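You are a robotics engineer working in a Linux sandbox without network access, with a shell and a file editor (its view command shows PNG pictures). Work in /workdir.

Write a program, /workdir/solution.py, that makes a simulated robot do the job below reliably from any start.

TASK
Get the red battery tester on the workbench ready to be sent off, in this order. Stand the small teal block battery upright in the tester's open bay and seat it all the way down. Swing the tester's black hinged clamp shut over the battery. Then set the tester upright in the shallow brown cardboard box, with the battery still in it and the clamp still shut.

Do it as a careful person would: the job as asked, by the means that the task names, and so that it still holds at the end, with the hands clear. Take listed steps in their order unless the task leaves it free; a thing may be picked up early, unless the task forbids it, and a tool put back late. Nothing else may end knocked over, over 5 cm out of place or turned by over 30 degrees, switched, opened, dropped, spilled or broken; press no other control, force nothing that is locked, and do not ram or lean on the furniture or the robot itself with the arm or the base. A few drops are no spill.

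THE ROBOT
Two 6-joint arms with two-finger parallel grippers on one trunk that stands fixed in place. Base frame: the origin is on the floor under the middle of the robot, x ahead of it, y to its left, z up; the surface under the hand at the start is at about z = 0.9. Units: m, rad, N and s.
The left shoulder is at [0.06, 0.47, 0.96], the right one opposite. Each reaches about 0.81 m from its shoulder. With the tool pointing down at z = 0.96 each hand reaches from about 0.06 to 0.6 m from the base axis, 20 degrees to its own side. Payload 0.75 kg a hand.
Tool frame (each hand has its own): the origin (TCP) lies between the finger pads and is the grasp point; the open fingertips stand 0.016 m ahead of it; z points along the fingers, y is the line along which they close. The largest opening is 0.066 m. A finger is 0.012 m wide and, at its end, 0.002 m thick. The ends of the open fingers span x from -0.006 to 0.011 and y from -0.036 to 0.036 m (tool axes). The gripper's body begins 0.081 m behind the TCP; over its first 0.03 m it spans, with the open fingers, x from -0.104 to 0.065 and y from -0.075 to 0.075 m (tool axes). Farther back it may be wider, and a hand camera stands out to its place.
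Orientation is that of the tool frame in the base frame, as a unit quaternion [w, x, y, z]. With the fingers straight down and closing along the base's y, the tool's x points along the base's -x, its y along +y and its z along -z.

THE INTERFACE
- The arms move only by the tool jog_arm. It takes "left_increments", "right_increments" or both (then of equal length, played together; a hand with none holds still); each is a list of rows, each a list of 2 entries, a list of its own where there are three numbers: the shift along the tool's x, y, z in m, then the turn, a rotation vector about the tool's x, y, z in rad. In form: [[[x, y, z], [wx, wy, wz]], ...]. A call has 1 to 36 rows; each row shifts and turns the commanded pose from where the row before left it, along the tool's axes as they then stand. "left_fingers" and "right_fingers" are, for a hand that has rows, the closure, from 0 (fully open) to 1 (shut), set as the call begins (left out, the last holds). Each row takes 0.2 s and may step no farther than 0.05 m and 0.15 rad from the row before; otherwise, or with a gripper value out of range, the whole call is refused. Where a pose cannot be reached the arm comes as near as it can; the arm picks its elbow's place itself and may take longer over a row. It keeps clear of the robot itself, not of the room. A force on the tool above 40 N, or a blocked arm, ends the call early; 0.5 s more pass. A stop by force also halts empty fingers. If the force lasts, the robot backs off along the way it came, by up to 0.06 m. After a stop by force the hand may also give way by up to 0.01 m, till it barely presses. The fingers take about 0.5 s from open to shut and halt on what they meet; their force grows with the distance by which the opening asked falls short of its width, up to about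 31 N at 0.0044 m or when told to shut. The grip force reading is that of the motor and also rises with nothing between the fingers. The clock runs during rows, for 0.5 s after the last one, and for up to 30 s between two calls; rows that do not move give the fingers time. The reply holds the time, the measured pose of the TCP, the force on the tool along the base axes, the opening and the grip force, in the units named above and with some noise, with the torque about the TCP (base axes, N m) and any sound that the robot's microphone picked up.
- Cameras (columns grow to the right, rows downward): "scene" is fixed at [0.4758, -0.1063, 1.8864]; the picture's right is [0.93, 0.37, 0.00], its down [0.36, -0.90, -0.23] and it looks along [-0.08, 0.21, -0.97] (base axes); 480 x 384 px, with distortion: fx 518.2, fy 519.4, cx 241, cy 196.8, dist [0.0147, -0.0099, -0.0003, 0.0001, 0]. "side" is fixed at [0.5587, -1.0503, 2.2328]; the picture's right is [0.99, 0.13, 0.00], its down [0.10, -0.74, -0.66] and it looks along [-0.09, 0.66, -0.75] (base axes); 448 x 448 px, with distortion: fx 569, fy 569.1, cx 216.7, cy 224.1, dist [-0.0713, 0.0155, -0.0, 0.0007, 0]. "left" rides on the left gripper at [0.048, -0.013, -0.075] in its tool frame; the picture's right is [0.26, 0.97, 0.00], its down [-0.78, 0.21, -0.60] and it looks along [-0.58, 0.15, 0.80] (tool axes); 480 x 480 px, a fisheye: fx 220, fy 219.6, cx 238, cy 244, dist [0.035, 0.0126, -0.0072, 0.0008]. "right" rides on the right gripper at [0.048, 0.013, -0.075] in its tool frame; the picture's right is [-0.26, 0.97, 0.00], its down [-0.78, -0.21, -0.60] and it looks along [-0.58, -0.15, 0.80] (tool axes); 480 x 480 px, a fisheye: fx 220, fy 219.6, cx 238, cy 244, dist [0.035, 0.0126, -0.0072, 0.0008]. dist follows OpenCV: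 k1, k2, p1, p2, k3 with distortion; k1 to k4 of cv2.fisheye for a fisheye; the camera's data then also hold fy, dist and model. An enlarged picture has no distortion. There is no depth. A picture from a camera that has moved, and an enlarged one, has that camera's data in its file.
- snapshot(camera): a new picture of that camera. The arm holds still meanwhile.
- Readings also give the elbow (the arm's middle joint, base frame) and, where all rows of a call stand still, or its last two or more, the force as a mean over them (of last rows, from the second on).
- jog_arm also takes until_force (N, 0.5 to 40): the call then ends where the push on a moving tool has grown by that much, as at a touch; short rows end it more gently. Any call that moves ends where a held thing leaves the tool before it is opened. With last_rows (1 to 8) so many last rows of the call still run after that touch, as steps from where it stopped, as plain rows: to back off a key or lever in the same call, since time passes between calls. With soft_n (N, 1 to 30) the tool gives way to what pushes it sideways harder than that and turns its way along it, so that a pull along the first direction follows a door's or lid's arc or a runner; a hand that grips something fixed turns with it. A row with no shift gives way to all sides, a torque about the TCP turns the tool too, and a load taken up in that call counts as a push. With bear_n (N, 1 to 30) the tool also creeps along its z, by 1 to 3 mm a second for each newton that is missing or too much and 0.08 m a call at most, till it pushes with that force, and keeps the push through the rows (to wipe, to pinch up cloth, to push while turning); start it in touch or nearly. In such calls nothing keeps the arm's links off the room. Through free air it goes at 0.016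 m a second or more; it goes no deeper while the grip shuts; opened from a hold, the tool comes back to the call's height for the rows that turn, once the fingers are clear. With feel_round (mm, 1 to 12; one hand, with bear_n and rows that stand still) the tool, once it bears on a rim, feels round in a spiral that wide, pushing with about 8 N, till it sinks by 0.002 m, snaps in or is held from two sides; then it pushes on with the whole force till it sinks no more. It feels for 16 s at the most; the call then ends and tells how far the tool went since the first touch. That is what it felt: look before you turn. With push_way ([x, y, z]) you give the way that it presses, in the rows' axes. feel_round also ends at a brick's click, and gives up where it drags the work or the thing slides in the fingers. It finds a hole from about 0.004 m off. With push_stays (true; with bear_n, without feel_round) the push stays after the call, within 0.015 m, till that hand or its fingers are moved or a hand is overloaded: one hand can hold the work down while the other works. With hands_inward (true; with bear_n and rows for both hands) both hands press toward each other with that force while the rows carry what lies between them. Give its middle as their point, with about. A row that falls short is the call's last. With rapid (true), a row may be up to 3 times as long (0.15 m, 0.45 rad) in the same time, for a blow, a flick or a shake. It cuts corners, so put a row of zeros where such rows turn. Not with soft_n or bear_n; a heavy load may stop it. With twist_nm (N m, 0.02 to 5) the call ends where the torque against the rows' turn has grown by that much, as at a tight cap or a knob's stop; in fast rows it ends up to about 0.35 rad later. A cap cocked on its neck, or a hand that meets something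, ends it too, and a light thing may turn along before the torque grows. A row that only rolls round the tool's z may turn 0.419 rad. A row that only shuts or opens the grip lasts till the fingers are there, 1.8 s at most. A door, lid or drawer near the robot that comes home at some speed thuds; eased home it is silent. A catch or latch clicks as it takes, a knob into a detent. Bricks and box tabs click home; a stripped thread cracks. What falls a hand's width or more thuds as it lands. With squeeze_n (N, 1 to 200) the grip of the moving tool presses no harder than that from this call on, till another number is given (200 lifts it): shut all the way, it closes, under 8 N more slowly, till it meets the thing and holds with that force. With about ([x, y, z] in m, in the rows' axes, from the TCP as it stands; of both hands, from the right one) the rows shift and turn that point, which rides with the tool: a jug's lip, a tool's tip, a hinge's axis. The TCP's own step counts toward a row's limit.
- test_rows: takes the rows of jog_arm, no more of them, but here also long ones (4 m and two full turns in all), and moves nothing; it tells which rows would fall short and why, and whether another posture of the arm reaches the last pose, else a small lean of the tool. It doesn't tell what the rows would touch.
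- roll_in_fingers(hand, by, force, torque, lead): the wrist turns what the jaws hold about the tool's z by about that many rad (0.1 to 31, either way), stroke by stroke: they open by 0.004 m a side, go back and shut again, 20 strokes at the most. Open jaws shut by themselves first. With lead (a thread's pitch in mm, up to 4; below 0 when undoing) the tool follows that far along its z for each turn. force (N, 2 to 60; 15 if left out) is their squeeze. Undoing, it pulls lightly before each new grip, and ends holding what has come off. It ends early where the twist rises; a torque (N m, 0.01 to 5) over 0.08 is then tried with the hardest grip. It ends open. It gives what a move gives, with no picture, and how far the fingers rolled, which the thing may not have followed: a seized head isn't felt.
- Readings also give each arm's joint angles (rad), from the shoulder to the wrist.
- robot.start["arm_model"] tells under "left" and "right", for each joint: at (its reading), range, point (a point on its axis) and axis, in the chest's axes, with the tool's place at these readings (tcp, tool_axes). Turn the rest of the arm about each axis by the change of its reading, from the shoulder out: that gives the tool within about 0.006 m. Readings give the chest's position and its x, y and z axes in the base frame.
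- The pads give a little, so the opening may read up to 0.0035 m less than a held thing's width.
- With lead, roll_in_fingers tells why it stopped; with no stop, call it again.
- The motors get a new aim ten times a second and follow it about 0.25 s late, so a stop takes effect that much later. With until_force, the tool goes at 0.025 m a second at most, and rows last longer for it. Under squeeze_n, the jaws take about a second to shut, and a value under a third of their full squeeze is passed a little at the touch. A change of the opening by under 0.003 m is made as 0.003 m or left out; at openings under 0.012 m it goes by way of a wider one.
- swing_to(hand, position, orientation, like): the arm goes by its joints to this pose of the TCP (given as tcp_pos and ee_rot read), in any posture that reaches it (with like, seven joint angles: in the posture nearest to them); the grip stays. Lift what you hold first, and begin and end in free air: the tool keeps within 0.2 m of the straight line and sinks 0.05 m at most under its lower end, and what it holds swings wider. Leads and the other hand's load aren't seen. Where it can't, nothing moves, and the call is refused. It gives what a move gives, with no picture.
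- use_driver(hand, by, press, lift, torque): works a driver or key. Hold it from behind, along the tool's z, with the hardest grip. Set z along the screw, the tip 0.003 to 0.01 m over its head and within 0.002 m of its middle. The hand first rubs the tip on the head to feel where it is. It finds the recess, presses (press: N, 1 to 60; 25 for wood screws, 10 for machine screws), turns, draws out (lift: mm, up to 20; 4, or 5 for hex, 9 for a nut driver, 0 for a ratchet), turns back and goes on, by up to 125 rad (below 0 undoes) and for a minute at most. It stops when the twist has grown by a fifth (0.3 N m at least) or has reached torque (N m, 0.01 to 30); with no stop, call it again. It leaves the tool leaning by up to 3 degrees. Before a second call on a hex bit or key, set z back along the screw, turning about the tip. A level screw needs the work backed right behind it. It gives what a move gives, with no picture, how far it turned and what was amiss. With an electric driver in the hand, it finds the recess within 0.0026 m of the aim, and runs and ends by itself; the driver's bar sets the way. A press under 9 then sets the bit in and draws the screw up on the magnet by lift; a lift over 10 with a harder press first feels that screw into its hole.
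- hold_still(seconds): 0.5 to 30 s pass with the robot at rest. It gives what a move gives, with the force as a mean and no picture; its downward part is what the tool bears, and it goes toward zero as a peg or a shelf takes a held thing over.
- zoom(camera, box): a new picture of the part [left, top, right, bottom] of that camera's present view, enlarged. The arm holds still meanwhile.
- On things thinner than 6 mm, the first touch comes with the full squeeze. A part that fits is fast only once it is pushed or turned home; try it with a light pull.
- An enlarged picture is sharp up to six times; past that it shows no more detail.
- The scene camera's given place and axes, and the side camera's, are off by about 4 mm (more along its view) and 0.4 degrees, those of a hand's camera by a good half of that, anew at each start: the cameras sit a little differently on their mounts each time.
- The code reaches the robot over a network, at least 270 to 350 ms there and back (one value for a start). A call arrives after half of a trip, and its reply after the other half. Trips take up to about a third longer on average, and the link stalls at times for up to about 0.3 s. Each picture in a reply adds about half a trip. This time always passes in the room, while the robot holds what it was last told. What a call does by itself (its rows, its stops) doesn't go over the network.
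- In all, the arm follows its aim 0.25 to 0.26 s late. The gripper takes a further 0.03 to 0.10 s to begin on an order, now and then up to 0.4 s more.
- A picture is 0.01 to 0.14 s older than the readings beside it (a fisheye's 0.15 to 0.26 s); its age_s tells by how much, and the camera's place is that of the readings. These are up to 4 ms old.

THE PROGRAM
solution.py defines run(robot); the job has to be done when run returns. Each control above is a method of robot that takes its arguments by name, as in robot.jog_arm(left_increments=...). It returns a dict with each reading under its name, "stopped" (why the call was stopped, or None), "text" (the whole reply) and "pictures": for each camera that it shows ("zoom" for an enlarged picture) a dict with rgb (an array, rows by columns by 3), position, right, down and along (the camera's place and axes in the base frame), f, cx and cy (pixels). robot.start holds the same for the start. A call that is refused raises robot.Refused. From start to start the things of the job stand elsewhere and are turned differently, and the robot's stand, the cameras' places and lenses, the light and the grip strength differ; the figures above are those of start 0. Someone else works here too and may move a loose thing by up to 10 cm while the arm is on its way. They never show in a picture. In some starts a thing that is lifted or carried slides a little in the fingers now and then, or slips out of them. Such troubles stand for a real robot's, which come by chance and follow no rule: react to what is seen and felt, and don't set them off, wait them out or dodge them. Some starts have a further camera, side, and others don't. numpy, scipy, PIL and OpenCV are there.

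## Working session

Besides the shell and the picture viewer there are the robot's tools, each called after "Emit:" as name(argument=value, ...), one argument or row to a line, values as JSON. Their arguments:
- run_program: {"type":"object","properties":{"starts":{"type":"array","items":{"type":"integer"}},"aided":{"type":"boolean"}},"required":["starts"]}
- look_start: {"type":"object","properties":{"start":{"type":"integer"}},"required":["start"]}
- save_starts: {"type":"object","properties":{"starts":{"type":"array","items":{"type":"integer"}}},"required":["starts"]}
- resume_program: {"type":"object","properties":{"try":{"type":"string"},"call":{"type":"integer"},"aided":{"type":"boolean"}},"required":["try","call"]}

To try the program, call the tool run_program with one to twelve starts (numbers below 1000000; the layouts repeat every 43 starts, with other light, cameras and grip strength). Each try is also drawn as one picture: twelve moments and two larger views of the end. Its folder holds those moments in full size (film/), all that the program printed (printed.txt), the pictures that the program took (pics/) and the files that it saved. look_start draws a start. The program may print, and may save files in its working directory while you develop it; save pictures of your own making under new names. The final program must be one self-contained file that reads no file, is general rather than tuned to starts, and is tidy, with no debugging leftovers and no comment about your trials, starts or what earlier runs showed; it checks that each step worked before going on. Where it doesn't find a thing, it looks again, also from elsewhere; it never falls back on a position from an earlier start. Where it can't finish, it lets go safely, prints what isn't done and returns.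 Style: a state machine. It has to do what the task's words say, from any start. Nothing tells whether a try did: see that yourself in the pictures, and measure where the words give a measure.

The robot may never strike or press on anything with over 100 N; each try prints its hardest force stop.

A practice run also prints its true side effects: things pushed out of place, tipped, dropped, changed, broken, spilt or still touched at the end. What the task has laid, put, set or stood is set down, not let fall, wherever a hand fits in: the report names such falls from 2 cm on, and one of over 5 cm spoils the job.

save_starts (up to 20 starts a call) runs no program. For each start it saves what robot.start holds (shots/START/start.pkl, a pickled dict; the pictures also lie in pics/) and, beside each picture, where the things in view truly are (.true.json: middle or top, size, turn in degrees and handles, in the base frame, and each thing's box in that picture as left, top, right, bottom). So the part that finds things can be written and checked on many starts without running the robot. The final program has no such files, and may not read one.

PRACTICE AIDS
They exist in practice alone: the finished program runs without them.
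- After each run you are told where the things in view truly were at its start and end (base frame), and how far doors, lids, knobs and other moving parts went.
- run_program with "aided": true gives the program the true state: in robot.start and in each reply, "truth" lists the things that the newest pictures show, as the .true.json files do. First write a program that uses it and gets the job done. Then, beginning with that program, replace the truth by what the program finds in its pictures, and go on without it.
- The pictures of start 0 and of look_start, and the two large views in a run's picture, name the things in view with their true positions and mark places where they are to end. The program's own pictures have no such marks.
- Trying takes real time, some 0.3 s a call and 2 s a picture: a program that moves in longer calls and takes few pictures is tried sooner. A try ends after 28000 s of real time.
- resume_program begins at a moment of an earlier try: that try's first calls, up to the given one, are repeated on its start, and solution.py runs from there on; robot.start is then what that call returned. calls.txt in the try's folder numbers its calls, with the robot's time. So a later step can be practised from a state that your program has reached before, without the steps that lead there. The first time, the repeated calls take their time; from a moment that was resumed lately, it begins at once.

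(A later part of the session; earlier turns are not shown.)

```bash
cd /workdir && cat src/d_plan.py
```

```text
# ---------------------------------------------------------------- keeping clear

def skin(cuboid, spacing):
    """Points spread over a cuboid's surface."""
    axes = [np.linspace(low, high, int((high - low) / spacing) + 2) for low, high in cuboid.T]
    points = np.stack(np.meshgrid(*axes), -1).reshape(-1, 3)
    return points[(np.isclose(points, cuboid[0]) | np.isclose(points, cuboid[1])).any(1)]


GRIPPER_BLOCKS = [block(-22, 24, -76, 76, -103, -75), block(24, 65, -27, 1, -94, -71),
                  block(-114, -50, -24, 24, -142, -95), block(-40, 32, -40, 40, -135, -86),
                  block(-33, 33, -33, 33, -230, -135)]
GRIPPER_BODY = np.vstack([skin(part, spacing * MM) for part, spacing in zip(GRIPPER_BLOCKS, (16, 14, 18, 25, 40))])
BENCH_TOP = (pose(EYE, (0.6, 0, BENCH)), block(-400, 400, -900, 900, -100, 0))
HOPELESS = 50.0
LIFT, CARRY = 0.015, 0.088


@functools.lru_cache(maxsize=None)
def gripper_points(opening):
    slices = finger_slices(opening)
    slices = np.concatenate([slices, (slices[:, :, :2] + slices[:, :, 2:]) / 2], 2)
    between = [slices[:, :-1] * (1 - share) + slices[:, 1:] * share for share in (0, 1 / 3, 2 / 3)]
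    return np.vstack([np.reshape(between, (-1, 3)), GRIPPER_BODY])


def skin_of(solids):
    return np.vstack([apply(T, skin(cuboid, 16 * MM)) for T, cuboid in solids])


def battery_showing(eye, clamp):
    """The points of a seated battery that show from this place in the tester's frame."""
    solids = tester_solids(HERE, clamp) + [(HERE, grown(BATTERY, -0.3 * MM) + SEAT)]
    return unhidden(skin(BATTERY, 3 * MM) + SEAT, eye, solids)


def clearance(poses, points, solids, most=0.06):
    """For each pose, the least distance of the points that it carries from the solids; negative inside."""
    poses = np.reshape(poses, (-1, 4, 4))
    least, extent = np.full(len(poses), most), np.linalg.norm(points, axis=1).max()
    for T, cuboid in solids:
        local, half = shifted(inverse(T), -cuboid.mean(0)) @ poses, (cuboid[1] - cuboid[0]) / 2
        near = np.linalg.norm(np.maximum(abs(local[:, :3, 3]) - half, 0), axis=1) < extent + least
        beyond = abs(local[near, :3, :3] @ points.T + local[near, :3, 3:]) - half[:, None]
        gaps = np.sqrt((np.maximum(beyond, 0) ** 2).sum(1)) + np.minimum(beyond.max(1), 0)
        least[near] = np.minimum(least[near], gaps.min(1))
    return least


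def shortfall_cost(have, wanted, least):
    return (np.maximum(wanted - have, 0) / (10 * MM)) ** 2 + HOPELESS * (have < least)


def gap_cost(gap):
    return shortfall_cost(gap, 24 * MM, 6 * MM)


# ---------------------------------------------------------------- ways to do each step

def tip_at(point, heading, tilt):
    """The tool's pose with its fingertips at the point."""
    axes = tool_axes(heading, tilt)
    return pose(axes, point - axes @ TIP)


def backed(T, distance):
    return shifted(T, -distance * T[:3, 2])


class Way:
    """One way to do a step: the tool's poses in the frame of the thing it works on, and its cost."""

    def __init__(self, poses, opening, cost, width=0.0):
        self.poses, self.opening, self.cost, self.width = np.array(poses), opening, cost, width

    @property
    def on_collar(self):
        return self.width > 35 * MM

    def gap(self, frame, solids):
        return clearance(frame @ self.poses, gripper_points(self.opening), solids).min()


def grip_way(grip, opening, cost, width):
    return Way([backed(grip, 0.05), backed(grip, 0.022), grip], opening, cost, width)


def views(point, distance, cost_of):
    """Ways to look at a point; cost_of rates the heading and the tilt."""
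    return [Way([tip_at(point, heading, tilt) @ pose(EYE, (-0.018, 0, -distance))], WIDEST, cost_of(heading, tilt))
            for heading in np.arange(0, 360, 20) * DEG for tilt in np.array([5, 20, 35, 50]) * DEG]


def tester_grips(clamp):
    """Grips across the post from behind, across the bay's collar, or across the collar and the post.

    The collar is low, so that a tester that slides in the fingers is soon lost from it.
    """
    ways = [grip_way(tip_at(np.array([34, 45.5, 47]) * MM, -90 * DEG, tilt * DEG), 46 * MM, abs(tilt - 48) / 10, 24 * MM)
            for tilt in (44, 48, 52, 56)]
    for (x, y, heading, cost), tilt in itertools.product(
            ((34, 20, 90, 0.5), (34, 23, -90, 0.8), (33, 29, 0, 1.5), (34, 29, 180, 1.7)), np.arange(0, 56, 5) * DEG):
        grip = tip_at(np.array([x, y, 34 + 6 * np.sin(tilt)]) * MM, heading * DEG, tilt)
        ways.append(grip_way(grip, 56 * MM if heading % 180 else 53 * MM, cost + (tilt / (50 * DEG)) ** 2, 40.5 * MM))
    gaps = [way.gap(HERE, clamp_solids(clamp)) for way in ways]
    for way, gap in zip(ways, gaps):
        way.cost += max(8 * MM - gap, 0) / (3 * MM)
    return [way for way, gap in zip(ways, gaps) if gap > 3 * MM and way.gap(HERE, [(HERE, BUTTON)]) > 4 * MM]


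def battery_grip(heading, tilt, depth=23 * MM):
    """A grip in the battery's frame; a heading along its y takes it by the narrow faces."""
    grip = tip_at(np.array([0, 0, BATTERY[1, 2] - depth]) + rot_z(heading)[:, 0] * 2 * MM * np.sin(tilt), heading, tilt)
    width = 2 * abs(grip[:3, 1]) @ BATTERY[1]
    return grip_way(grip, round(width + 24 * MM, 3), 0.0, width)


def insertion_way(grip, width, cost=0.0):
    """Brings the battery, held with this grip, over the bay and down into it, and draws back."""
    seated = shifted(grip, SEAT)
    above = shifted(seated, 0.03 * UP)
    front = shifted(above, np.cross(grip[:3, 1], UP) * -0.03 + 0.012 * UP)
    return Way([front, above, seated, backed(seated, 0.045)], round(width + 8 * MM, 3), cost, width)


def insertions():
    ways = []
    for heading, tilts, depth, cost in ((90, range(15, 51, 5), 23, 0.0), (0, range(30, 51, 5), 13, 7.0),
                                        (180, range(30, 51, 5), 13, 7.5)):
        for tilt in np.array(tilts) * DEG:
            take = battery_grip(heading * DEG, tilt, depth * MM)
            ways.append(insertion_way(take.poses[-1], take.width, cost + ((tilt - 25 * DEG) / (20 * DEG)) ** 2))
            ways[-1].take = take
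    return ways


def clamp_pushes():
    """Ways to lay the inside of one open finger behind the clamp and draw it along its arc."""
    ways = []
    for side, skew, tilt in itertools.product((1, -1), np.arange(-40, 41, 20) * DEG, np.arange(15, 61, 15) * DEG):
        axes = tool_axes(np.arctan2(np.sin(skew), side * np.cos(skew)), tilt)
        pad = TIP + [0, side * WIDEST / 2, -12 * MM]
        lead = 4 * MM + 9 * MM * abs(np.tan(skew))
        spots = [apply(clamp_frame(angle * DEG), [0, -50 * MM, 0]) + [0, lead + extra * MM, 0]
                 for angle, extra in ((115, 20), (115, 0), (100, 0), (85, 0), (70, 0), (55, 0), (42, 0))]
        poses = [pose(axes, spot - axes @ pad) for spot in spots]
        way = Way([backed(poses[0], 0.05)] + poses + [backed(poses[-1], 0.05)], WIDEST,
                  (skew / (35 * DEG)) ** 2 + (tilt / (40 * DEG) - 1) ** 2 + (tilt > 50 * DEG))
        if (Way(way.poses[:2], WIDEST, 0).gap(HERE, tester_solids(HERE, CLAMP_OPEN)) > 5 * MM
                and way.gap(HERE, tester_solids(HERE, 0.0)) > 8 * MM):
            ways.append(way)
    return ways


def clamp_pulls(clamp):
    """Ways to pinch the clamp's tab where it stands at this angle and draw it open."""
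    ways, pad = [], TIP - 7 * MM * UP
    spots = [apply(clamp_frame(angle), [0, -55 * MM, -MM]) for angle in np.linspace(clamp, 105 * DEG, 8)]
    for heading, tilt in ((90, 0), (90, 15), (90, 30), (90, 45), (-90, 0), (-90, 10)):
        axes = tool_axes(heading * DEG, tilt * DEG)
        poses = [pose(axes, spot - axes @ pad) for spot in spots]
        ways.append(Way([backed(poses[0], 0.05), backed(poses[0], 0.022), *poses, backed(poses[-1], 0.03)], 44 * MM,
                        (tilt / 30 - 1) ** 2))
    return ways


# ---------------------------------------------------------------- planning

class Scene:
    """What is known of the things on the bench."""

    def __init__(self):
        self.tester = self.battery = self.box = None
        self.clamp, self.loaded = CLAMP_OPEN, False
        self.others = []

    @property
    def shut(self):
        return self.clamp < 9 * DEG

    @property
    def barred(self):
        """Whether the clamp stands in the battery's way."""
        return not self.loaded and self.clamp < 85 * DEG

    def in_box(self, points, margin=0.0):
        return self.box is not None and (abs(apply(inverse(self.box), points)[..., :2]) < BOX[1, :2] - margin).all()

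    def floor_under(self, T):
        return BENCH + BOX_FLOOR * self.in_box(T[:3, 3])

    def floors_near(self, T):
        """The heights above the bench at which the battery may rest about here."""
        near_tester = (abs((inverse(self.tester) @ T)[:2, 3]) < CASE[1, :2] + 0.025).all()
        return [self.floor_under(T) - BENCH] + [self.tester[2, 3] + CASE[1, 2] - BENCH] * int(near_tester)

    def shape(self, name, T=HERE):
        if name == "battery":
            return [(T, BATTERY)]
        return tester_solids(T, self.clamp) + [(T, BATTERY + SEAT)] * self.loaded

    def solids(self, *leave_out):
        solids = self.others + ([] if self.box is None else box_solids(self.box))
        for name, T in (("tester", self.tester), ("battery", None if self.loaded else self.battery)):
            if T is not None and name not in leave_out:
                solids = solids + self.shape(name, T)
        return solids


class Planner:
    """Chooses among the ways by what the arm reaches and what stands about."""

    def __init__(self, hand, scene):
        self.hand, self.scene = hand, scene
        self.insertions, self.pushes = insertions(), clamp_pushes()
        self.shut_grips, self.open_grips = tester_grips(0.0), tester_grips(CLAMP_OPEN)
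        self.battery_grips = [battery_grip(heading * DEG, tilt * DEG)
                              for heading in (0, 90, 180, 270) for tilt in range(-130, 131, 10)]
        self.open_views = views(np.array([15, 20, 45]) * MM, 0.145,
                                lambda heading, tilt: 1 - np.sin(heading) + (tilt / 0.5 - 1) ** 2)
        self.shut_views = views(np.array([15, 10, 45]) * MM, 0.145,
                                lambda heading, tilt: 3 * np.sin(heading) ** 2 + (tilt / 0.3 - 2) ** 2)
        self.battery_views = views(np.zeros(3), 0.12, lambda heading, tilt: (wrap(heading) / 1.5) ** 2 + tilt)
        self.top_views = views(np.zeros(3), 0.06, lambda heading, tilt: wrap(heading) ** 2 + tilt)
        self.box_views = views(np.zeros(3), 0.36, lambda heading, tilt: wrap(heading) ** 2 + (tilt / 0.6 - 1) ** 2)

    def pose_costs(self, poses):
        """The cost of tool poses by the arm's reach and by how low the gripper's body comes."""
        body = np.vstack([corners(part) for part in GRIPPER_BLOCKS[:3]])
        lowest = (poses[..., 2, :3] @ body.T).min(-1) + poses[..., 2, 3] - BENCH
        awkward = (poses[..., 2, 2] > -np.cos(62 * DEG)) | (abs(poses[..., 2, 1]) > 0.3)
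        return (shortfall_cost(self.hand.room(poses), 30 * MM, 9 * MM)
                + shortfall_cost(lowest, 35 * MM, 10 * MM) + 2 * HOPELESS * awkward)

    def costs(self, ways, frames):
        """For each frame and way, its cost without regard to what stands about."""
        poses = np.reshape(frames, (-1, 1, 1, 4, 4)) @ np.array([way.poses for way in ways])
        return self.pose_costs(poses).max(-1) + [way.cost for way in ways]

    def full_costs(self, ways, frame, solids):
        return self.costs(ways, frame)[0] + [gap_cost(way.gap(frame, solids)) for way in ways]

    def best(self, ways, frame, solids, extra=0.0):
        """The cheapest way, with its cost."""
        costs = self.costs(ways, frame)[0] + extra
        choice, least = None, np.inf
        for index in np.argsort(costs):
            if costs[index] >= least:
                break
            cost = costs[index] + gap_cost(ways[index].gap(frame, solids))
            if cost < least:
                choice, least = ways[index], cost
        return choice, least

    def facing(self, point):
        """A frame at the point with its x pointing away from the shoulder."""
        return pose(rot_z(self.hand.reach.bearing(point)), point)

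    def resting_place(self, way):
        """The best place in the box for the tester when it is held in this way, with its cost."""
        box, yaws = self.scene.box, np.arange(0, 360, 10) * DEG
        spots, costs = [], []
        for yaw, margins in itertools.product(yaws, itertools.product((0.016, 0.025, 0.04, 0.06), repeat=2)):
            room = BOX[1, :2] - BOX_WALL - abs(rot_z(yaw)[:2, :2]) @ CASE[1, :2] - margins
            T = flat_pose(0, 0, yaw, BOX_FLOOR)
            spots += [shifted(T, [*(room * signs), 0]) for signs in itertools.product((-1, 1), repeat=2)]
            costs += [sum((max(0.04 - margin, 0) / 0.018) ** 2 for margin in margins)] * 4
        spots = box @ np.array(spots)
        raised = np.array([way.poses[0], way.poses[-1], shifted(way.poses[-1], CARRY * UP)])
        costs = costs + self.pose_costs(spots[:, None] @ raised).max(-1)
        choice, least, solids = None, np.inf, box_solids(box) + self.scene.others
        for index in np.argsort(costs)[:100]:
            if costs[index] >= least:
                break
            cost = costs[index] + gap_cost(way.gap(spots[index], solids))
            if cost < least:
                choice, least = spots[index], cost
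        return choice, least

    def boxing_costs(self):
        """The lift over the box's wall is worth turning the tester for the surer grip, once its clamp is shut."""
        risk = 20 if self.scene.shut else 2.5
        return np.array([self.resting_place(way)[1] + risk * way.on_collar for way in self.shut_grips])

    def taking_costs(self):
        return self.full_costs([way.take for way in self.insertions], self.scene.battery, self.scene.solids("battery"))

    def tester_steps(self):
        """For each step still to be done on the tester, its ways and what each of them entails elsewhere."""
        if self.scene.barred:
            return [(clamp_pulls(self.scene.clamp), 0.0)]
        steps = [(self.shut_grips, self.boxing_costs())]
        if not self.scene.shut:
            steps.append((self.pushes, 0.0))
        if not self.scene.loaded:
            steps.append((self.insertions, np.minimum(self.taking_costs(), 4.0)))
        return steps

    def battery_steps(self):
        inserting = self.full_costs(self.insertions, self.scene.tester, self.scene.solids("tester", "battery"))
        return [([way.take for way in self.insertions], inserting - inserting.min())]

    def raising_steps(self):
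        """A lying battery is stood up with a grip that suits it both lying and standing."""
        spots = [self.facing(self.scene.battery[:3, 3] * [1, 1, 0] + BENCH * UP) @ pose(rot_z(yaw))
                 for yaw in np.arange(0, 360, 15) * DEG]
        return [(self.battery_grips, self.costs(self.battery_grips, spots).min(0))]

    def outlook(self, name, steps, place):
        """The cost of these steps when the thing stands at this place, and of getting at the battery then."""
        scene = self.scene
        cost = sum(self.best(ways, place, scene.solids(name), extra)[1] for ways, extra in steps)
        if name == "tester" and not scene.loaded:
            solids = scene.solids("tester", "battery") + scene.shape(name, place)
            cost += self.best(self.battery_grips, scene.battery, solids)[1]
        return cost

    def shift(self, name, grips, steps, rest, limit):
        """The best way to put a thing elsewhere on the bench before these steps: grip and place, or None."""
        now, solids = getattr(self.scene, name), self.scene.solids(name)
        taking = self.full_costs(grips, now, solids)
        grips, taking = [way for way, cost in zip(grips, taking) if cost < HOPELESS], taking[taking < HOPELESS]
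        places = np.array([flat_pose(now[0, 3] + dx, now[1, 3] + dy, yaw) @ rest
                           for yaw in np.arange(0, 360, 15) * DEG
                           for dx, dy in itertools.product(np.arange(-6, 7) * 0.03, repeat=2)])
        points = skin_of(self.scene.shape(name))
        edge = 0.04 + abs(points[:, 0]).max()
        places = places[on_bench(places[:, 0, 3] - edge, places[:, 1, 3]) & (places[:, 0, 3] < 0.68)
                        & (self.hand.reach.distance(places[:, :3, 3]) < 0.62)]
        places = places[np.array([not self.scene.in_box(T[:3, 3]) for T in places], bool)]
        costs = shortfall_cost(clearance(places, points, solids), 35 * MM, 12 * MM)
        places, costs = places[costs < HOPELESS], costs[costs < HOPELESS]
        if not grips or not len(places):
            return None
        turns = np.arccos(np.clip((np.trace(now[:3, :3].T @ places[:, :3, :3], 0, 1, 2) - 1) / 2, -1, 1))
        costs += np.linalg.norm(places[:, :3, 3] - now[:3, 3], axis=1) / 0.15 + (turns / 2) ** 2
        putting = (self.costs(grips, places) + taking).min(1)
        rough = costs + np.where(putting < HOPELESS, putting, np.inf)
        rough += sum((self.costs(ways, places) + extra).min(1) for ways, extra in steps)
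        choice = None
        for index in np.argsort(rough)[:60]:
            if rough[index] >= limit:
                break
            grip, own = self.best(grips, places[index], solids, taking)
            cost = own + costs[index] + self.outlook(name, steps, places[index])
            if own < HOPELESS and cost < limit:
                choice, limit = (grip, places[index]), cost
        return choice

    def retreat(self):
        """A pose a little back and up from the hand's, as far as the arm reaches."""
        start = self.hand.pose
        ends = np.array([shifted(backed(start, back), rise * UP) for back, rise in
                         ((0.05, 0.01), (0.035, 0.02), (0.035, 0.005), (0.02, 0.02), (0.0, 0.03), (0.0, 0.0))])
        return ends[np.argmax(np.minimum(self.hand.room(ends), 8 * MM))]

    def route_options(self, start, goal, points):
        """Straight on, up and over, and round the side."""
        reach = self.hand.reach

        def over(T, height, pull=0.0):
            rise = max(BENCH + height - apply(T, points)[:, 2].min(), 0)
            return shifted(T, rise * UP - min(pull, rise) * rot_z(reach.bearing(T[:3, 3]))[:, 0])

        yield [goal]
        for height, pull in itertools.product((LIFT, 0.03, 0.05, CARRY + 0.005, 0.13, 0.175), (0, 0.03, 0.08)):
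            yield [over(start, height, pull), over(goal, height, pull), goal]
        for height, pull in itertools.product((0.11, 0.175), (0, 0.05)):
            yield [backed(start, 0.05), over(backed(start, 0.05), height, pull), over(goal, height, pull), goal]
        for height in (LIFT, 0.03, 0.06, CARRY + 0.005):
            between = reach.path(over(start, height), over(goal, height), 0.01, 0.05)
            for way, distance in itertools.product(np.arange(8) * np.pi / 4, (0.06, 0.13)):
                aside = over(shifted(between[len(between) // 2], distance * rot_z(way)[:, 0]), height)
                yield [over(start, height), aside, over(goal, height), goal]

    def route(self, goal, points, solids, loaded=False):
        """Poses through which the hand, with these points riding on it, gets to the goal most safely."""
        start, choice, least = self.hand.pose, None, HOPELESS
        for vias in self.route_options(start, goal, points):
            poses = [start]
            for T in vias:
                poses += self.hand.reach.path(poses[-1], T, 0.015, 0.12)
            poses = np.array(poses)
            along = np.r_[0, np.cumsum(np.linalg.norm(np.diff(poses[:, :3, 3], axis=0), axis=1))]
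            rooms = self.hand.room(poses)
            cost = 4 * shortfall_cost(rooms, min(rooms[0], rooms[-1], 25 * MM), min(rooms[0], rooms[-1], 4 * MM) - MM).max()
            cost += along[-1] / 0.2 + loaded * (poses[:, 2, 3].max() - BENCH) / 0.04
            if cost < least:
                gaps = clearance(poses, points, solids)
                wanted = np.minimum(25 * MM, np.minimum(gaps[0] + 0.4 * along, gaps[-1] + 0.4 * (along[-1] - along)))
                cost += 4 * shortfall_cost(gaps, wanted, np.minimum(wanted - 8 * MM, 3 * MM)).max()
            if cost < least:
                choice, least = vias, cost
        if choice is None:
            raise Trouble("no clear way for the hand")
        return choice
```

```bash
cd /workdir && cat src/b_pic.py
```

```text
# ---------------------------------------------------------------- pictures

class Picture:
    """One picture with its lens; place is the camera's pose in the base frame as far as it is known."""

    def __init__(self, data):
        self.rgb = np.asarray(data["rgb"]).astype(np.float32)
        self.focus = np.array([data["f"], data.get("fy", data["f"])], float)
        self.centre = np.array([data["cx"], data["cy"]], float)
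        self.fisheye = data.get("model") == "fisheye"
        self.dist = np.array(data.get("dist", np.zeros(5)), float)
        axes = np.array([data["right"], data["down"], data["along"]], float).T
        self.place = pose(Rotation.from_matrix(axes).as_matrix(), data["position"])
        self.size = np.array(self.rgb.shape[1::-1])
        self.smooth = cv2.GaussianBlur(self.rgb, (0, 0), 0.8)
        self.clear = np.ones(self.rgb.shape[:2], np.uint8)
        self.on_hand = False

    def project(self, points):
        """Pixels of points given in the camera's frame."""
        k = self.dist
        if self.fisheye:
            radius = np.linalg.norm(points[..., :2], axis=-1, keepdims=True) + 1e-12
            angle = np.minimum(np.arctan2(radius, points[..., 2:]), 1.6)
            plane = points[..., :2] / radius * angle * np.polyval([*k[3::-1], 1], angle ** 2)
        else:
            plane = points[..., :2] / np.maximum(points[..., 2:], 1e-3)
            square = np.minimum((plane ** 2).sum(-1, keepdims=True), 1.5)
            plane = plane * (1 + k[0] * square + k[1] * square ** 2)
        return plane * self.focus + self.centre

    def pixels(self, points):
        """Pixels of points given in the base frame."""
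        return self.project(apply(inverse(self.place), points))

    def sample(self, image, pixels, outside=0.0):
        return map_coordinates(image, [pixels[..., 1], pixels[..., 0]], order=1, cval=outside)

    def cover(self, points, margin=0, mask=None):
        """Marks the convex hull of these points of the camera's frame as hiding what is behind."""
        hull = cv2.convexHull(np.clip(self.project(points), -5000, 5000).astype(np.int32))
        mask = self.clear if mask is None else mask
        cv2.fillConvexPoly(mask, hull, 0)
        if margin:
            cv2.polylines(mask, [hull], True, 0, 2 * margin)

    def cover_fingers(self, mount, opening):
        self.on_hand = True
        for finger in apply(inverse(mount), finger_slices(opening)):
            for near, far in zip(finger[:-1], finger[1:]):
                self.cover(np.vstack([near, far]), int(0.02 * self.focus[0]))

    def top_view(self, image, middle, half, cell, z):
        """The image laid on the level plane at height z; rows follow y and columns x."""
        steps = np.arange(-round(half / cell), round(half / cell) + 1) * cell
        x, y = np.meshgrid(middle[0] + steps, middle[1] + steps)
        where = self.pixels(np.stack([x, y, np.full_like(x, z)], -1)).astype(np.float32)
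        return cv2.remap(image.astype(np.float32), where[..., 0], where[..., 1], cv2.INTER_LINEAR), x, y

    def chroma(self):
        """Green against red and blue against green; neither changes much with the light."""
        r, g, b = np.moveaxis(np.log(self.smooth + 6), -1, 0)
        return g - r, b - g

    def red(self):
        green, blue = self.chroma()
        return (green < -0.7) & (blue > 0.45 * green - 0.1)

    def teal(self):
        green, blue = self.chroma()
        return (green > 0.15) & (blue < np.minimum(0.06, 0.6 * green - 0.24))

    def brown(self):
        green, blue = self.chroma()
        return (green > -0.62) & (green < -0.1) & (blue < -0.27)

    def blackness(self):
        green, blue = self.chroma()
        return np.clip((green + blue + 0.95) / 0.5, 0, 1) * (green < 0.3) * (self.smooth.max(-1) < 110)

    def darkness(self):
        return -25 * np.log(self.smooth[..., :2].sum(-1) + 20)

    def channels(self):
        """Pictures in which the case, the battery, the display, the rim, the lamps and the clamp stand out."""
        r, g, b = np.moveaxis(self.smooth, -1, 0)
        near_teal = cv2.dilate(self.teal.astype(np.uint8), np.ones((9, 9))) > 0
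        teal = np.where(near_teal, np.minimum(g - r - 0.8 * np.maximum(b - g, 0), 35), np.nan)
        grey = 25 * np.minimum(sum(self.chroma()), 0)
        return [np.minimum(r - 1.5 * g, 50), teal, g - 0.3 * r, b, grey, grey + 0.6 * self.darkness()]


RED, TEAL, PALE, SILVER, GREY, BLACK = range(6)
WORK_MIDDLE = (0.55, 0.17)


# ---------------------------------------------------------------- fitting shapes to edges
# An edge sample is a row: point, direction of the edge, outward direction, channel.

def edge_samples(start, along, length, outward, channel, spacing):
    count = max(2, int(length / spacing))
    points = start + np.outer((np.arange(count) + 0.5) / count * length, along)
    return np.c_[points, np.tile(np.r_[along, outward, channel], (count, 1))]


def outline(cuboid, radius, eye, channel, spacing=3 * MM, glances=(0.0,)):
    """The outline of a cuboid with rounded edges as seen from eye.

    A glossy face loses its colour when it is seen at less than some glancing angle, whose sine lies among
    the glances; only the edges are given that bound the colour at all of them.
    """
    low, high = grown(cuboid, -radius)
    rows = [np.zeros((0, 10))]
    for a, side_b, side_c, turn in itertools.product(range(3), (-1, 1), (-1, 1), (-1, 1)):
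        b, c = (a + 1) % 3, (a + 2) % 3
        start = np.where(EYE[b] * side_b + EYE[c] * side_c > 0, high, low)
        ray = (start - eye) * (1 - EYE[a])
        length = np.hypot(np.linalg.norm(ray), (low[a] + high[a]) / 2 - eye[a])
        ratios = np.minimum((radius + length * np.array(glances)) / (np.linalg.norm(ray) + 1e-9), 1)[:, None]
        normals = turn * np.cross(EYE[a], unit(ray)) * np.sqrt(1 - ratios ** 2) - unit(ray) * ratios
        if (normals[:, [b, c]] * [side_b, side_c] > 0).all():
            rows.append(edge_samples(start + normals[0] * radius, EYE[a], high[a] - low[a], normals[0], channel,
                                     spacing))
    return np.vstack(rows)


def top_edges(cuboid, channel, way=1, spacing=2 * MM):
    rows = []
    for a, side in itertools.product((0, 1), (0, 1)):
        start = cuboid[1].copy()
        start[a], start[1 - a] = cuboid[0, a] + MM, cuboid[side, 1 - a]
        length = cuboid[1, a] - cuboid[0, a] - 2 * MM
        rows.append(edge_samples(start, EYE[a], length, EYE[1 - a] * (2 * side - 1) * way, channel, spacing))
    return np.vstack(rows)


def round_edges(cuboid, eye, channel):
    """The outline, seen from eye, of the upright cylinder that fills the cuboid."""
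    middle, outward = cuboid.mean(0), rot(np.outer(np.arange(16) * np.pi / 8, UP))[:, 0]
    points = middle + outward * (cuboid[1] - middle)
    points[:, 2] = np.where(dot(eye - points, outward) > 0, *cuboid[:, 2])
    return np.c_[points, np.cross(UP, outward), outward, np.full(16, channel)]


def crosses(points, ends, solids):
    """Which of the segments from points to ends pass through one of the solids."""
    hit = np.zeros(len(points), bool)
    for T, (low, high) in solids:
        starts = apply(inverse(T), points)
        rays = apply(inverse(T), ends) - starts + 1e-12
        a, b = (low - starts) / rays, (high - starts) / rays
        enter, leave = np.minimum(a, b).max(1), np.maximum(a, b).min(1)
        hit |= (leave > np.maximum(enter, 2 * MM / np.linalg.norm(rays, axis=1))) & (enter < 1)
    return hit


def unhidden(rows, eye, in_front, behind=()):
    points = rows[:, :3]
    return rows[~crosses(points, eye, in_front) & ~crosses(points, 2 * points - eye, behind)]


def clamp_edges(eye, angle):
    T = clamp_frame(angle)
    eye, rows = apply(inverse(T), eye), []
    for part, other, radius in ((CLAMP_PLATE, CLAMP_TAB, MM), (CLAMP_TAB, CLAMP_PLATE, 2 * MM)):
        rows.append(unhidden(outline(part, radius, eye, BLACK), eye, [(HERE, other)], [(HERE, other)]))
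    rows = np.vstack(rows)
    return np.c_[apply(T, rows[:, :3]), rows[:, 3:6] @ T[:3, :3].T, rows[:, 6:9] @ T[:3, :3].T, rows[:, 9]]


def tester_edges(eye, clamp=None, loaded=False):
    post, collar, button = ([(HERE, part)] for part in (POST, grown(COLLAR, -0.4 * MM), BUTTON))
    edges = unhidden(np.vstack([
        unhidden(outline(CASE, 5 * MM, eye, RED), eye, (), post + collar + button),
        unhidden(outline(POST, 0.5 * MM, eye, RED), eye, (), [(HERE, grown(CASE, MM))] + collar),
        unhidden(top_edges(DISPLAY, PALE), eye, post + collar),
        unhidden(np.vstack([top_edges(COLLAR, SILVER), top_edges(BAY, SILVER, -1)]), eye, post),
        unhidden(np.vstack([round_edges(part, eye, GREY) for part in (BUTTON, *LAMPS)]), eye, post + collar)]),
        eye, [(HERE, BATTERY + SEAT)] * loaded)
    if clamp is None:
        return edges
    grey = [(HERE, part) for part in [COLLAR, DISPLAY, BUTTON] + [BATTERY + SEAT] * loaded]
    return np.vstack([unhidden(edges, eye, clamp_solids(clamp)), unhidden(clamp_edges(eye, clamp), eye, post, grey)])


def battery_edges(eye):
    terminals = [(HERE, grown(part, 0.5 * MM)) for part in TERMINALS]
    return unhidden(outline(BATTERY, 1.5 * MM, eye, TEAL, 1.5 * MM, (0.14, 0.3)), eye, terminals)


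def match_edges(picture, seen, edges, reach):
    """Looks across each visible edge for the step in its channel: edges, pixels, normals, strengths."""
    at = picture.project(apply(seen, edges[:, :3]))
    keep = picture.sample(picture.clear, at) > 0.5
    edges, at = edges[keep], at[keep]
    along = unit(picture.project(apply(seen, edges[:, :3] + 1e-4 * edges[:, 3:6])) - at)
    outward = picture.project(apply(seen, edges[:, :3] + 1e-4 * edges[:, 6:9])) - at
    normal = np.c_[-along[:, 1], along[:, 0]]
    normal *= np.sign((normal * outward).sum(1))[:, None]
    step = max(0.5, reach / 30)
    offsets = np.arange(-reach - 2 * step, reach + 2.01 * step, step)
    grid = (at[:, None, None] + normal[:, None, None] * offsets[:, None, None]
            + along[:, None, None] * np.array([[-1.5], [0], [1.5]]))
    profile = np.zeros(grid.shape[:2])
    for index, channel in enumerate(picture.channels):
        own = edges[:, 9] == index
        profile[own] = picture.sample(channel, grid[own], np.nan).mean(2)
    outermost = edges[:, 9] <= TEAL
    profile[outermost] = np.fmax.accumulate(profile[outermost, ::-1], 1)[:, ::-1]
    offsets = offsets[1:-1]
    drop = np.nan_to_num(profile[:, :-2] - profile[:, 2:])
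    best = np.argmax(drop * np.exp(-0.5 * (offsets / reach) ** 2), 1)
    strength = drop[np.arange(len(edges)), best]
    weight = np.clip(drop - 0.6 * strength[:, None], 0, None) * (abs(offsets - offsets[best, None]) <= 5 * step)
    found = (weight * offsets).sum(1) / (weight.sum(1) + 1e-9)
    return edges, at + normal * found[:, None], normal, strength


class Fit:
    """A shape's pose in the camera's frame, with the number and share of its visible edges that agree."""

    def __init__(self, picture, start, edges_from, spread, reaches=(12, 8, 5, 3, 3), pivot=np.zeros(3)):
        self.picture, self.share, self.count, self.worth = picture, 0.0, 0, 0.0
        self.seen = start
        state = np.zeros(6)

        def moved(x):
            return start @ pose(rot(x[3:]), x[:3] + pivot - rot(x[3:]) @ pivot)

        for reach in reaches:
            edges = edges_from(inverse(self.seen)[:3, 3])
            edges, found, normal, strength = match_edges(picture, self.seen, edges, reach)
            usable = strength > 2.5
            if usable.sum() < 12:
                self.share, self.count = 0.0, 0
                return

            def miss(x):
                return ((picture.project(apply(moved(x), edges[:, :3])) - found) * normal).sum(1)

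            for _ in range(4):
                residual = miss(state)
                slope = np.array([miss(state + d) - residual for d in np.eye(6) * 1e-5]).T / 1e-5
                weight = usable / (1 + (residual / (reach / 5)) ** 2) / max(4.0, reach)
                normal_matrix = slope.T @ (slope * weight[:, None]) + np.diag(spread ** -2.0)
                state = state - np.linalg.solve(normal_matrix, slope.T @ (weight * residual) + state / spread ** 2)
            self.seen = moved(state)
            agree = usable & (abs(miss(state)) < 0.43 * reach)
            self.share, self.count = agree.mean(), agree.sum()
        self.worth = self.share * min(self.count / 40, 1)

    @property
    def pose(self):
        return self.picture.place @ self.seen


def best_fit(fits, enough):
    """The best of these fits, which are tried only until one is worth enough."""
    best = None
    for fit in fits:
        if best is None or fit.worth > best.worth:
            best = fit
            if fit.worth > enough:
                break
    return best


def spread_for(picture):
    """How far a thing that stands on the bench may seem to be off a first guess in this picture."""
    if picture.on_hand:
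        return np.array([20 * MM, 20 * MM, 15 * MM, 5 * DEG, 5 * DEG, 10 * DEG])
    return np.array([20 * MM, 20 * MM, 2 * MM, 0.5 * DEG, 0.5 * DEG, 10 * DEG])


def blobs(mask, x, y, cell):
    """Area and middle of each patch of a mask over a top view, largest first."""
    count, labels = cv2.connectedComponents(mask.astype(np.uint8))
    found = [((labels == i).sum() * cell ** 2, np.array([x[labels == i].mean(), y[labels == i].mean()]))
             for i in range(1, count)]
    return sorted(found, key=lambda item: -item[0])


def match_silhouette(picture, mask, middle, parts, level, yaws, half, cell, scales=(0.92, 1.0, 1.08)):
    """Slides the shape's parts, each painted with its value, over the top view; gives the best poses."""
    evidence = np.where(mask, 1.0, -1.0) * picture.clear
    view, x, y = picture.top_view(evidence, middle, 1.6 * half, cell, BENCH + level)
    eye = picture.place[:3, 3] - [*middle, BENCH]
    size, found = round(half / cell), []
    for yaw, scale in itertools.product(yaws, scales if picture.on_hand else (1.0,)):
        canvas = np.zeros((2 * size + 1, 2 * size + 1), np.float32)
        for points, value in parts:
            points = points @ rot_z(yaw).T
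            flat = eye[:2] + (points[:, :2] - eye[:2]) * (eye[2] - level) / np.maximum(eye[2] - points[:, 2:], 0.02)
            hull = cv2.convexHull(np.round((flat * scale / cell + size) * 16).astype(np.int32))
            cv2.fillConvexPoly(canvas, hull, value, shift=4)
        score = cv2.matchTemplate(view, canvas, cv2.TM_CCORR)
        row, column = np.add(np.unravel_index(score.argmax(), score.shape), size)
        spot = np.array([x[row, column], y[row, column], BENCH + level])
        spot = picture.place[:3, 3] + (spot - picture.place[:3, 3]) / scale
        found.append((score.max() / abs(canvas).sum(), flat_pose(*spot[:2], yaw, spot[2] - level)))
    return [T for _, T in sorted(found, key=lambda item: -item[0])]


def reaches_for(picture, point, most, least=0.0):
    """Ever narrower search widths in pixels, between what these lengths measure at the point."""
    scale = picture.focus[0] / np.linalg.norm(point - picture.place[:3, 3])
    first, last = np.maximum([most * scale, least * scale], 3)
    return np.r_[np.geomspace(first, last, 7), last]


def fit_tester(picture, guess, clamp=None, loaded=False, off=7 * MM):
    return Fit(picture, inverse(picture.place) @ guess, lambda eye: tester_edges(eye, clamp, loaded),
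               spread_for(picture), reaches_for(picture, guess[:3, 3], off, 1.8 * MM))


def refit_tester(picture, guess, clamp, loaded):
    """Fits the tester about where it is expected: first by its red outline, from a few starts if need be."""
    def red_edges(eye):
        edges = tester_edges(eye, clamp, loaded)
        return edges[edges[:, 9] == RED]

    def fits():
        for nudge in np.array([[0, 0, 0], [1, 0, 0], [-1, 0, 0], [0, 1, 0], [0, -1, 0]]) * 5 * DEG:
            seen = pose(rot(nudge)) @ inverse(picture.place) @ guess
            rough = Fit(picture, seen, red_edges, spread_for(picture) * [1, 1, 1, 0.4, 0.4, 0.5],
                        reaches_for(picture, guess[:3, 3], 25 * MM, 4 * MM))
            yield fit_tester(picture, rough.pose, clamp, loaded, 5 * MM)
            yield fit_tester(picture, picture.place @ seen, clamp, loaded, 11 * MM)

    return best_fit(fits(), 0.8)


def silhouette(picture, seen, solids):
    """The pixels that these solids fill when their frame has this pose in the camera's."""
    mask = np.ones_like(picture.clear)
    for T, cuboid in solids:
        picture.cover(apply(seen @ T, corners(cuboid)), mask=mask)
    return mask == 0


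def battery_fit(picture, guess, spread, pivot):
    """Fits the battery's edges; the fit's worth is mostly how well the picture's teal then fills its shape."""
    fit = Fit(picture, inverse(picture.place) @ guess, battery_edges, spread,
              reaches_for(picture, guess[:3, 3], 9 * MM), pivot)
    eye = inverse(fit.seen)[:3, 3] - BATTERY.mean(0)
    axis = np.argmax((abs(eye) - np.ptp(BATTERY, axis=0) / 2) / np.ptp(BATTERY, axis=0))
    face = grown(BATTERY, -MM)
    face[:, axis] = BATTERY[int(eye[axis] > 0), axis]
    front, whole, near = (silhouette(picture, fit.seen, [(HERE, part)]) & (picture.clear > 0)
                          for part in (face, BATTERY, grown(BATTERY, 15 * MM)))
    speck, letter = (np.ones((int(size * picture.focus[0] / np.linalg.norm(eye)) | 1,) * 2) for size in (0.0012, 0.013))
    teal = cv2.morphologyEx(picture.teal.astype(np.uint8), cv2.MORPH_OPEN, speck)
    filled = (cv2.morphologyEx(teal * whole, cv2.MORPH_CLOSE, letter) > 0) & whole
    fit.worth = 0.8 * filled.sum() / ((filled | front | (teal > 0) & near).sum() + 50) + 0.2 * fit.share
    return fit


def fit_battery(picture, guess, spread=(15, 15, 6, 2, 2, 5)):
    """spread tells how far the guess may be off, in millimetres and degrees along the bench's axes."""
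    spread = np.abs(np.reshape(spread, (2, 3)) @ abs(guess[:3, :3])) * [[MM], [DEG]]
    return battery_fit(picture, guess, spread.ravel(), BATTERY.mean(0))


def slides(T, tool):
    """Poses that a held thing may have come to by sliding down and turning between the pads."""
    return [shifted(tool @ pose(rot([0, turn * DEG, 0])) @ inverse(tool) @ T, -drop * MM * UP)
            for drop in (0, 6, 12) for turn in (0, -12, 12)]


def fit_held_battery(picture, guess, tool):
    """The pads leave the battery free only to slide and turn in their plane, and mostly it does neither."""
    def fit(T, slide, turn):
        across = abs(tool[:3, 1] @ T[:3, :3])
        spread = np.r_[(slide + (3 - slide) * across) * MM, (0.7 + (turn - 0.7) * across) * DEG]
        return battery_fit(picture, T, spread, apply(inverse(T), tool[:3, 3]))

    picture.clear[:] = 1
    still = fit(guess, 1.0, 0.5)
    moved = [fit(shifted(guess, -drop * MM * UP), 4, 4) for drop in (0, 7, 14)]
    return max([still] + moved, key=lambda found: found.worth + 0.025 * (found is still)
               - np.dot(gap_between(found.pose, guess), (2, 0.15)))


# ---------------------------------------------------------------- finding the things

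def on_bench(x, y):
    return (x > 0.28) & (x < 0.83) & (y < 0.6)


def search_tester(picture, clamp=None, loaded=False):
    """Finds the tester anywhere on the bench in this picture; gives its best fit, or None."""
    view, x, y = picture.top_view(picture.red() * picture.clear, WORK_MIDDLE, 0.5, 3 * MM, BENCH + CASE[1, 2])
    mask = cv2.morphologyEx((view > 0.5).astype(np.uint8), cv2.MORPH_CLOSE, np.ones((5, 5)))
    patches = blobs(mask * on_bench(x, y), x, y, 3 * MM)
    if not patches or patches[0][0] < 15e-4:
        return None
    ring = corners(CASE + [[-0.012, -0.012, 0], [0.012, 0.012, 0]])
    parts = [(ring, -0.5), (corners(CASE), 0.5), (corners(DISPLAY), -1.5), (corners(BUTTON), -1.5),
             (corners(COLLAR)[1::2], -0.7), (corners(POST), 0.7)]
    guesses = match_silhouette(picture, picture.red(), patches[0][1], parts, CASE[1, 2],
                               np.arange(0, 360, 6) * DEG, 0.12, 2 * MM)
    other = next(T for T in guesses if abs(wrap(yaw_of(T) - yaw_of(guesses[0]))) > 30 * DEG)
    return max((fit_tester(picture, T, clamp, loaded, 11 * MM) for T in guesses[:4] + [other]), key=lambda fit: fit.share)


def clamp_angle(picture, seen):
    """The angle at which the clamp covers the most black, and how black it is then.

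    Its spring throws the clamp open or shut, so the angles between count for less.
    """
    black, rated = picture.blackness(), []
    known = (picture.clear > 0) & ~silhouette(picture, seen, [(HERE, BUTTON)])
    for angle in np.arange(0, 117, 1.5) * DEG:
        shape = silhouette(picture, seen, clamp_solids(angle)) & known
        if apply(inverse(seen @ clamp_frame(angle)), np.zeros(3))[2] < 0:
            shape &= ~silhouette(picture, seen, [(clamp_frame(angle), CLAMP_CONTACTS)])
        weight = 0.5 if 40 * DEG < angle < 90 * DEG else 1.0
        rated.append((weight * (black[shape] - 0.5).sum(), angle, black[shape].sum() / (shape.sum() + 30)))
    return max(rated)[1:]


def battery_is_seated(picture, seen, clamp):
    """Whether the battery stands upright on the floor of the bay of the tester that is seen in this pose."""
    seat = shifted(HERE, SEAT)
    for solid in [(HERE, part) for part in walls(COLLAR, BAY) + [POST]] + clamp_solids(clamp):
        if crosses(apply(seat, corners(BATTERY)), inverse(seen)[:3, 3], [solid]).any():
            picture.cover(apply(seen @ solid[0], corners(solid[1])), 1)
    fit = fit_battery(picture, picture.place @ seen @ seat, (3, 3, 6, 5, 5, 8))
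    standing = inverse(seen @ seat) @ fit.seen
    return bool(fit.worth > 0.55 and np.linalg.norm(standing[:3, 3]) < 8 * MM and lean_of(standing) < 12 * DEG)


def battery_spots(pictures):
    """The places on the bench that look most like the battery, the likeliest first."""
    score, cell = 0.0, 3 * MM
    for picture in pictures:
        view, x, y = picture.top_view(picture.teal * picture.clear, WORK_MIDDLE, 0.45, cell, BENCH + 24 * MM)
        score = score + np.clip(cv2.GaussianBlur(view, (0, 0), 4) - 2 * cv2.GaussianBlur(view, (0, 0), 14), 0, 0.3)
    score = cv2.GaussianBlur(score, (0, 0), 3) * on_bench(x, y)
    peaks = (score == cv2.dilate(score, np.ones((17, 17)))) & (score > 0.02)
    return np.c_[x[peaks], y[peaks]][np.argsort(-score[peaks])]


def search_battery(picture, middle, floors):
    """Finds the battery near this place in a close picture, standing or lying; gives its best fit."""
    mask = cv2.morphologyEx(picture.teal.astype(np.uint8), cv2.MORPH_CLOSE, np.ones((25, 25)))
    fits = []
    for rest, floor in itertools.product(BATTERY_RESTS, floors):
        rest = shifted(rest, floor * UP)
        parts = [(apply(rest, corners(grown(BATTERY, 5 * MM))), -0.5), (apply(rest, corners(BATTERY)), 1.0)]
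        guesses = match_silhouette(picture, mask, middle, parts, floor + 15 * MM, np.arange(0, 180, 7.5) * DEG,
                                   0.07, MM, (1.0,))
        other = next(T for T in guesses if abs(wrap(yaw_of(T) - yaw_of(guesses[0]), np.pi)) > 30 * DEG)
        fits += [fit_battery(picture, T @ rest) for T in (guesses[0], other)]
    fits.sort(key=lambda fit: -fit.worth)
    if fits[0].worth > 0.88:
        return fits[0]
    askew = [fit_battery(picture, fit.pose, (15, 15, 15, 20, 20, 20)) for fit in fits[:4]]
    return max(fits + askew, key=lambda fit: fit.worth - 0.04 * (fit in askew))


def marked_way_round(fit):
    """Of the four poses that share the battery's outline, the one that its marks agree with, and its lead."""
    picture, middle = fit.picture, BATTERY.mean(0)
    red, teal, brown = (mask.astype(np.float32) for mask in (picture.red(), picture.teal, picture.brown()))
    label = np.array(list(itertools.product(*(np.linspace(*PLUS_LABEL[:, a], n) for a, n in enumerate((6, 2, 6))))))
    circle = rot(np.outer(np.arange(16) * np.pi / 8, UP))[:, 0]
    found = []
    for turn in (np.zeros(3), *(np.pi * EYE)):
        seen = fit.seen @ pose(rot(turn), middle - rot(turn) @ middle)

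        def share(mask, points):
            shown = unhidden(points, inverse(seen)[:3, 3], [(HERE, grown(BATTERY, -0.1 * MM))])
            at = picture.project(apply(seen, shown))
            return (picture.sample(mask, at) * picture.sample(picture.clear, at)).sum() / len(points)

        metal = [[share(1 - np.maximum(teal, brown), TERMINALS[0].mean(0) * [side, 1, 1] + MM * UP + radius * MM * circle)
                  for radius in (1.5, 3.4)] for side in (1, -1)]
        found.append((3 * share(red, label) + (metal[0][0] + metal[1][0] + metal[1][1] - metal[0][1]) / 2, seen))
    found.sort(key=lambda item: -item[0])
    return picture.place @ found[0][1], found[0][0] - found[1][0]


def search_box(pictures):
    """Finds the box by the sharp lines of its rim and foot with plain brown inside; gives its pose and score."""
    cell, middle, layers = 2.5 * MM, np.array([0.55, -0.05]), 0.0
    for picture, level in itertools.product(pictures, (BOX[1, 2], BOX_FLOOR)):
        def view(image):
            return picture.top_view(image, middle, 0.52, cell, BENCH + level)[0]

        known = cv2.erode(view(picture.clear), np.ones((7, 7)))
        brown = view(picture.brown())
        dark = view(picture.darkness())
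        fine = dark - cv2.GaussianBlur(dark, (0, 0), 2.0)
        slope = cv2.Sobel(fine, -1, 1, 0) / 4 + 1j * cv2.Sobel(fine, -1, 0, 1) / 4
        lines = slope ** 2 / (abs(slope) ** 2 + 4) * known * cv2.blur(brown, (5, 5)) * (1.0 if level > 0.03 else 0.6)
        plain = known * brown * (0.25 - np.minimum(abs(cv2.GaussianBlur(dark, (0, 0), 1.5)
                                                       - cv2.GaussianBlur(dark, (0, 0), 6)) / 3, 0.6))
        layers = layers + np.dstack([lines.real, lines.imag, plain]).astype(np.float32)
    size, (long, short) = len(layers), np.round(BOX[1, :2] / cell - 0.6).astype(int)
    layers = cv2.GaussianBlur(layers, (0, 0), 1.0)
    best, found = -np.inf, None
    for yaw in np.arange(0, 180, 1.0) * DEG:
        turned = cv2.warpAffine(layers, cv2.getRotationMatrix2D((size // 2, size // 2), yaw / DEG, 1), (size, size))
        across = turned[..., 0] * np.cos(2 * yaw) + turned[..., 1] * np.sin(2 * yaw)
        ends = cv2.blur(np.maximum(across, 0), (1, 2 * short + 1))
        sides = cv2.blur(np.maximum(-across, 0), (2 * long + 1, 1))
        score = sum(np.roll(ends, way * long, 1) + np.roll(sides, way * short, 0) for way in (-1, 1)) / 4
        score = (score + cv2.blur(turned[..., 2], (2 * long - 15, 2 * short - 15)))[short:-short, long:-long]
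        if score.max() > best:
            row, column = np.add(np.unravel_index(score.argmax(), score.shape), (short, long)) - size // 2
            best, found = score.max(), flat_pose(*(middle + rot_z(yaw)[:2, :2] @ [column * cell, row * cell]), yaw)
    return found, best / len(pictures)


def find_obstacles(pictures, known):
    """Upright blocks around whatever else stands on the bench: what is not brown from any side."""
    cell, masks = 4 * MM, []
    for picture in pictures:
        clear = picture.clear.copy()
        for T, cuboid in known:
            picture.cover(apply(inverse(picture.place) @ T, corners(grown(cuboid, 6 * MM))), mask=clear)
        masks.append((clear, cv2.erode((picture.brown() * clear).astype(np.uint8), np.ones((3, 3)))))
    height, standing = 0.0, True
    for level in np.arange(1, 11) * 0.012:
        views = [[picture.top_view(mask, WORK_MIDDLE, 0.45, cell, BENCH + level) for mask in pair]
                 for picture, pair in zip(pictures, masks)]
        x, y = views[0][0][1:]
        clear, brown = (np.sum([view[index][0] > 0.5 for view in views], 0) for index in (0, 1))
        standing = standing & (clear >= 2) & (brown == 0) & on_bench(x - 0.04, y + 0.06) & on_bench(x, y)
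        height = height + 0.012 * standing
    solids = []
    for low, high in ((0.02, 0.036), (0.04, 0.06), (0.065, 0.084), (0.09, 0.12)):
        count, labels = cv2.connectedComponents((height > low).astype(np.uint8))
        for own in (labels == index for index in range(1, count)):
            if own.sum() >= 6:
                middle, size, angle = cv2.minAreaRect(np.c_[x[own], y[own]].astype(np.float32))
                top = np.array([*(np.array(size) / 2 + cell), min(height[own].max(), high) + 0.006])
                solids.append((flat_pose(*middle, angle * DEG), np.array([top * [-1, -1, 0], top])))
    return solids
```

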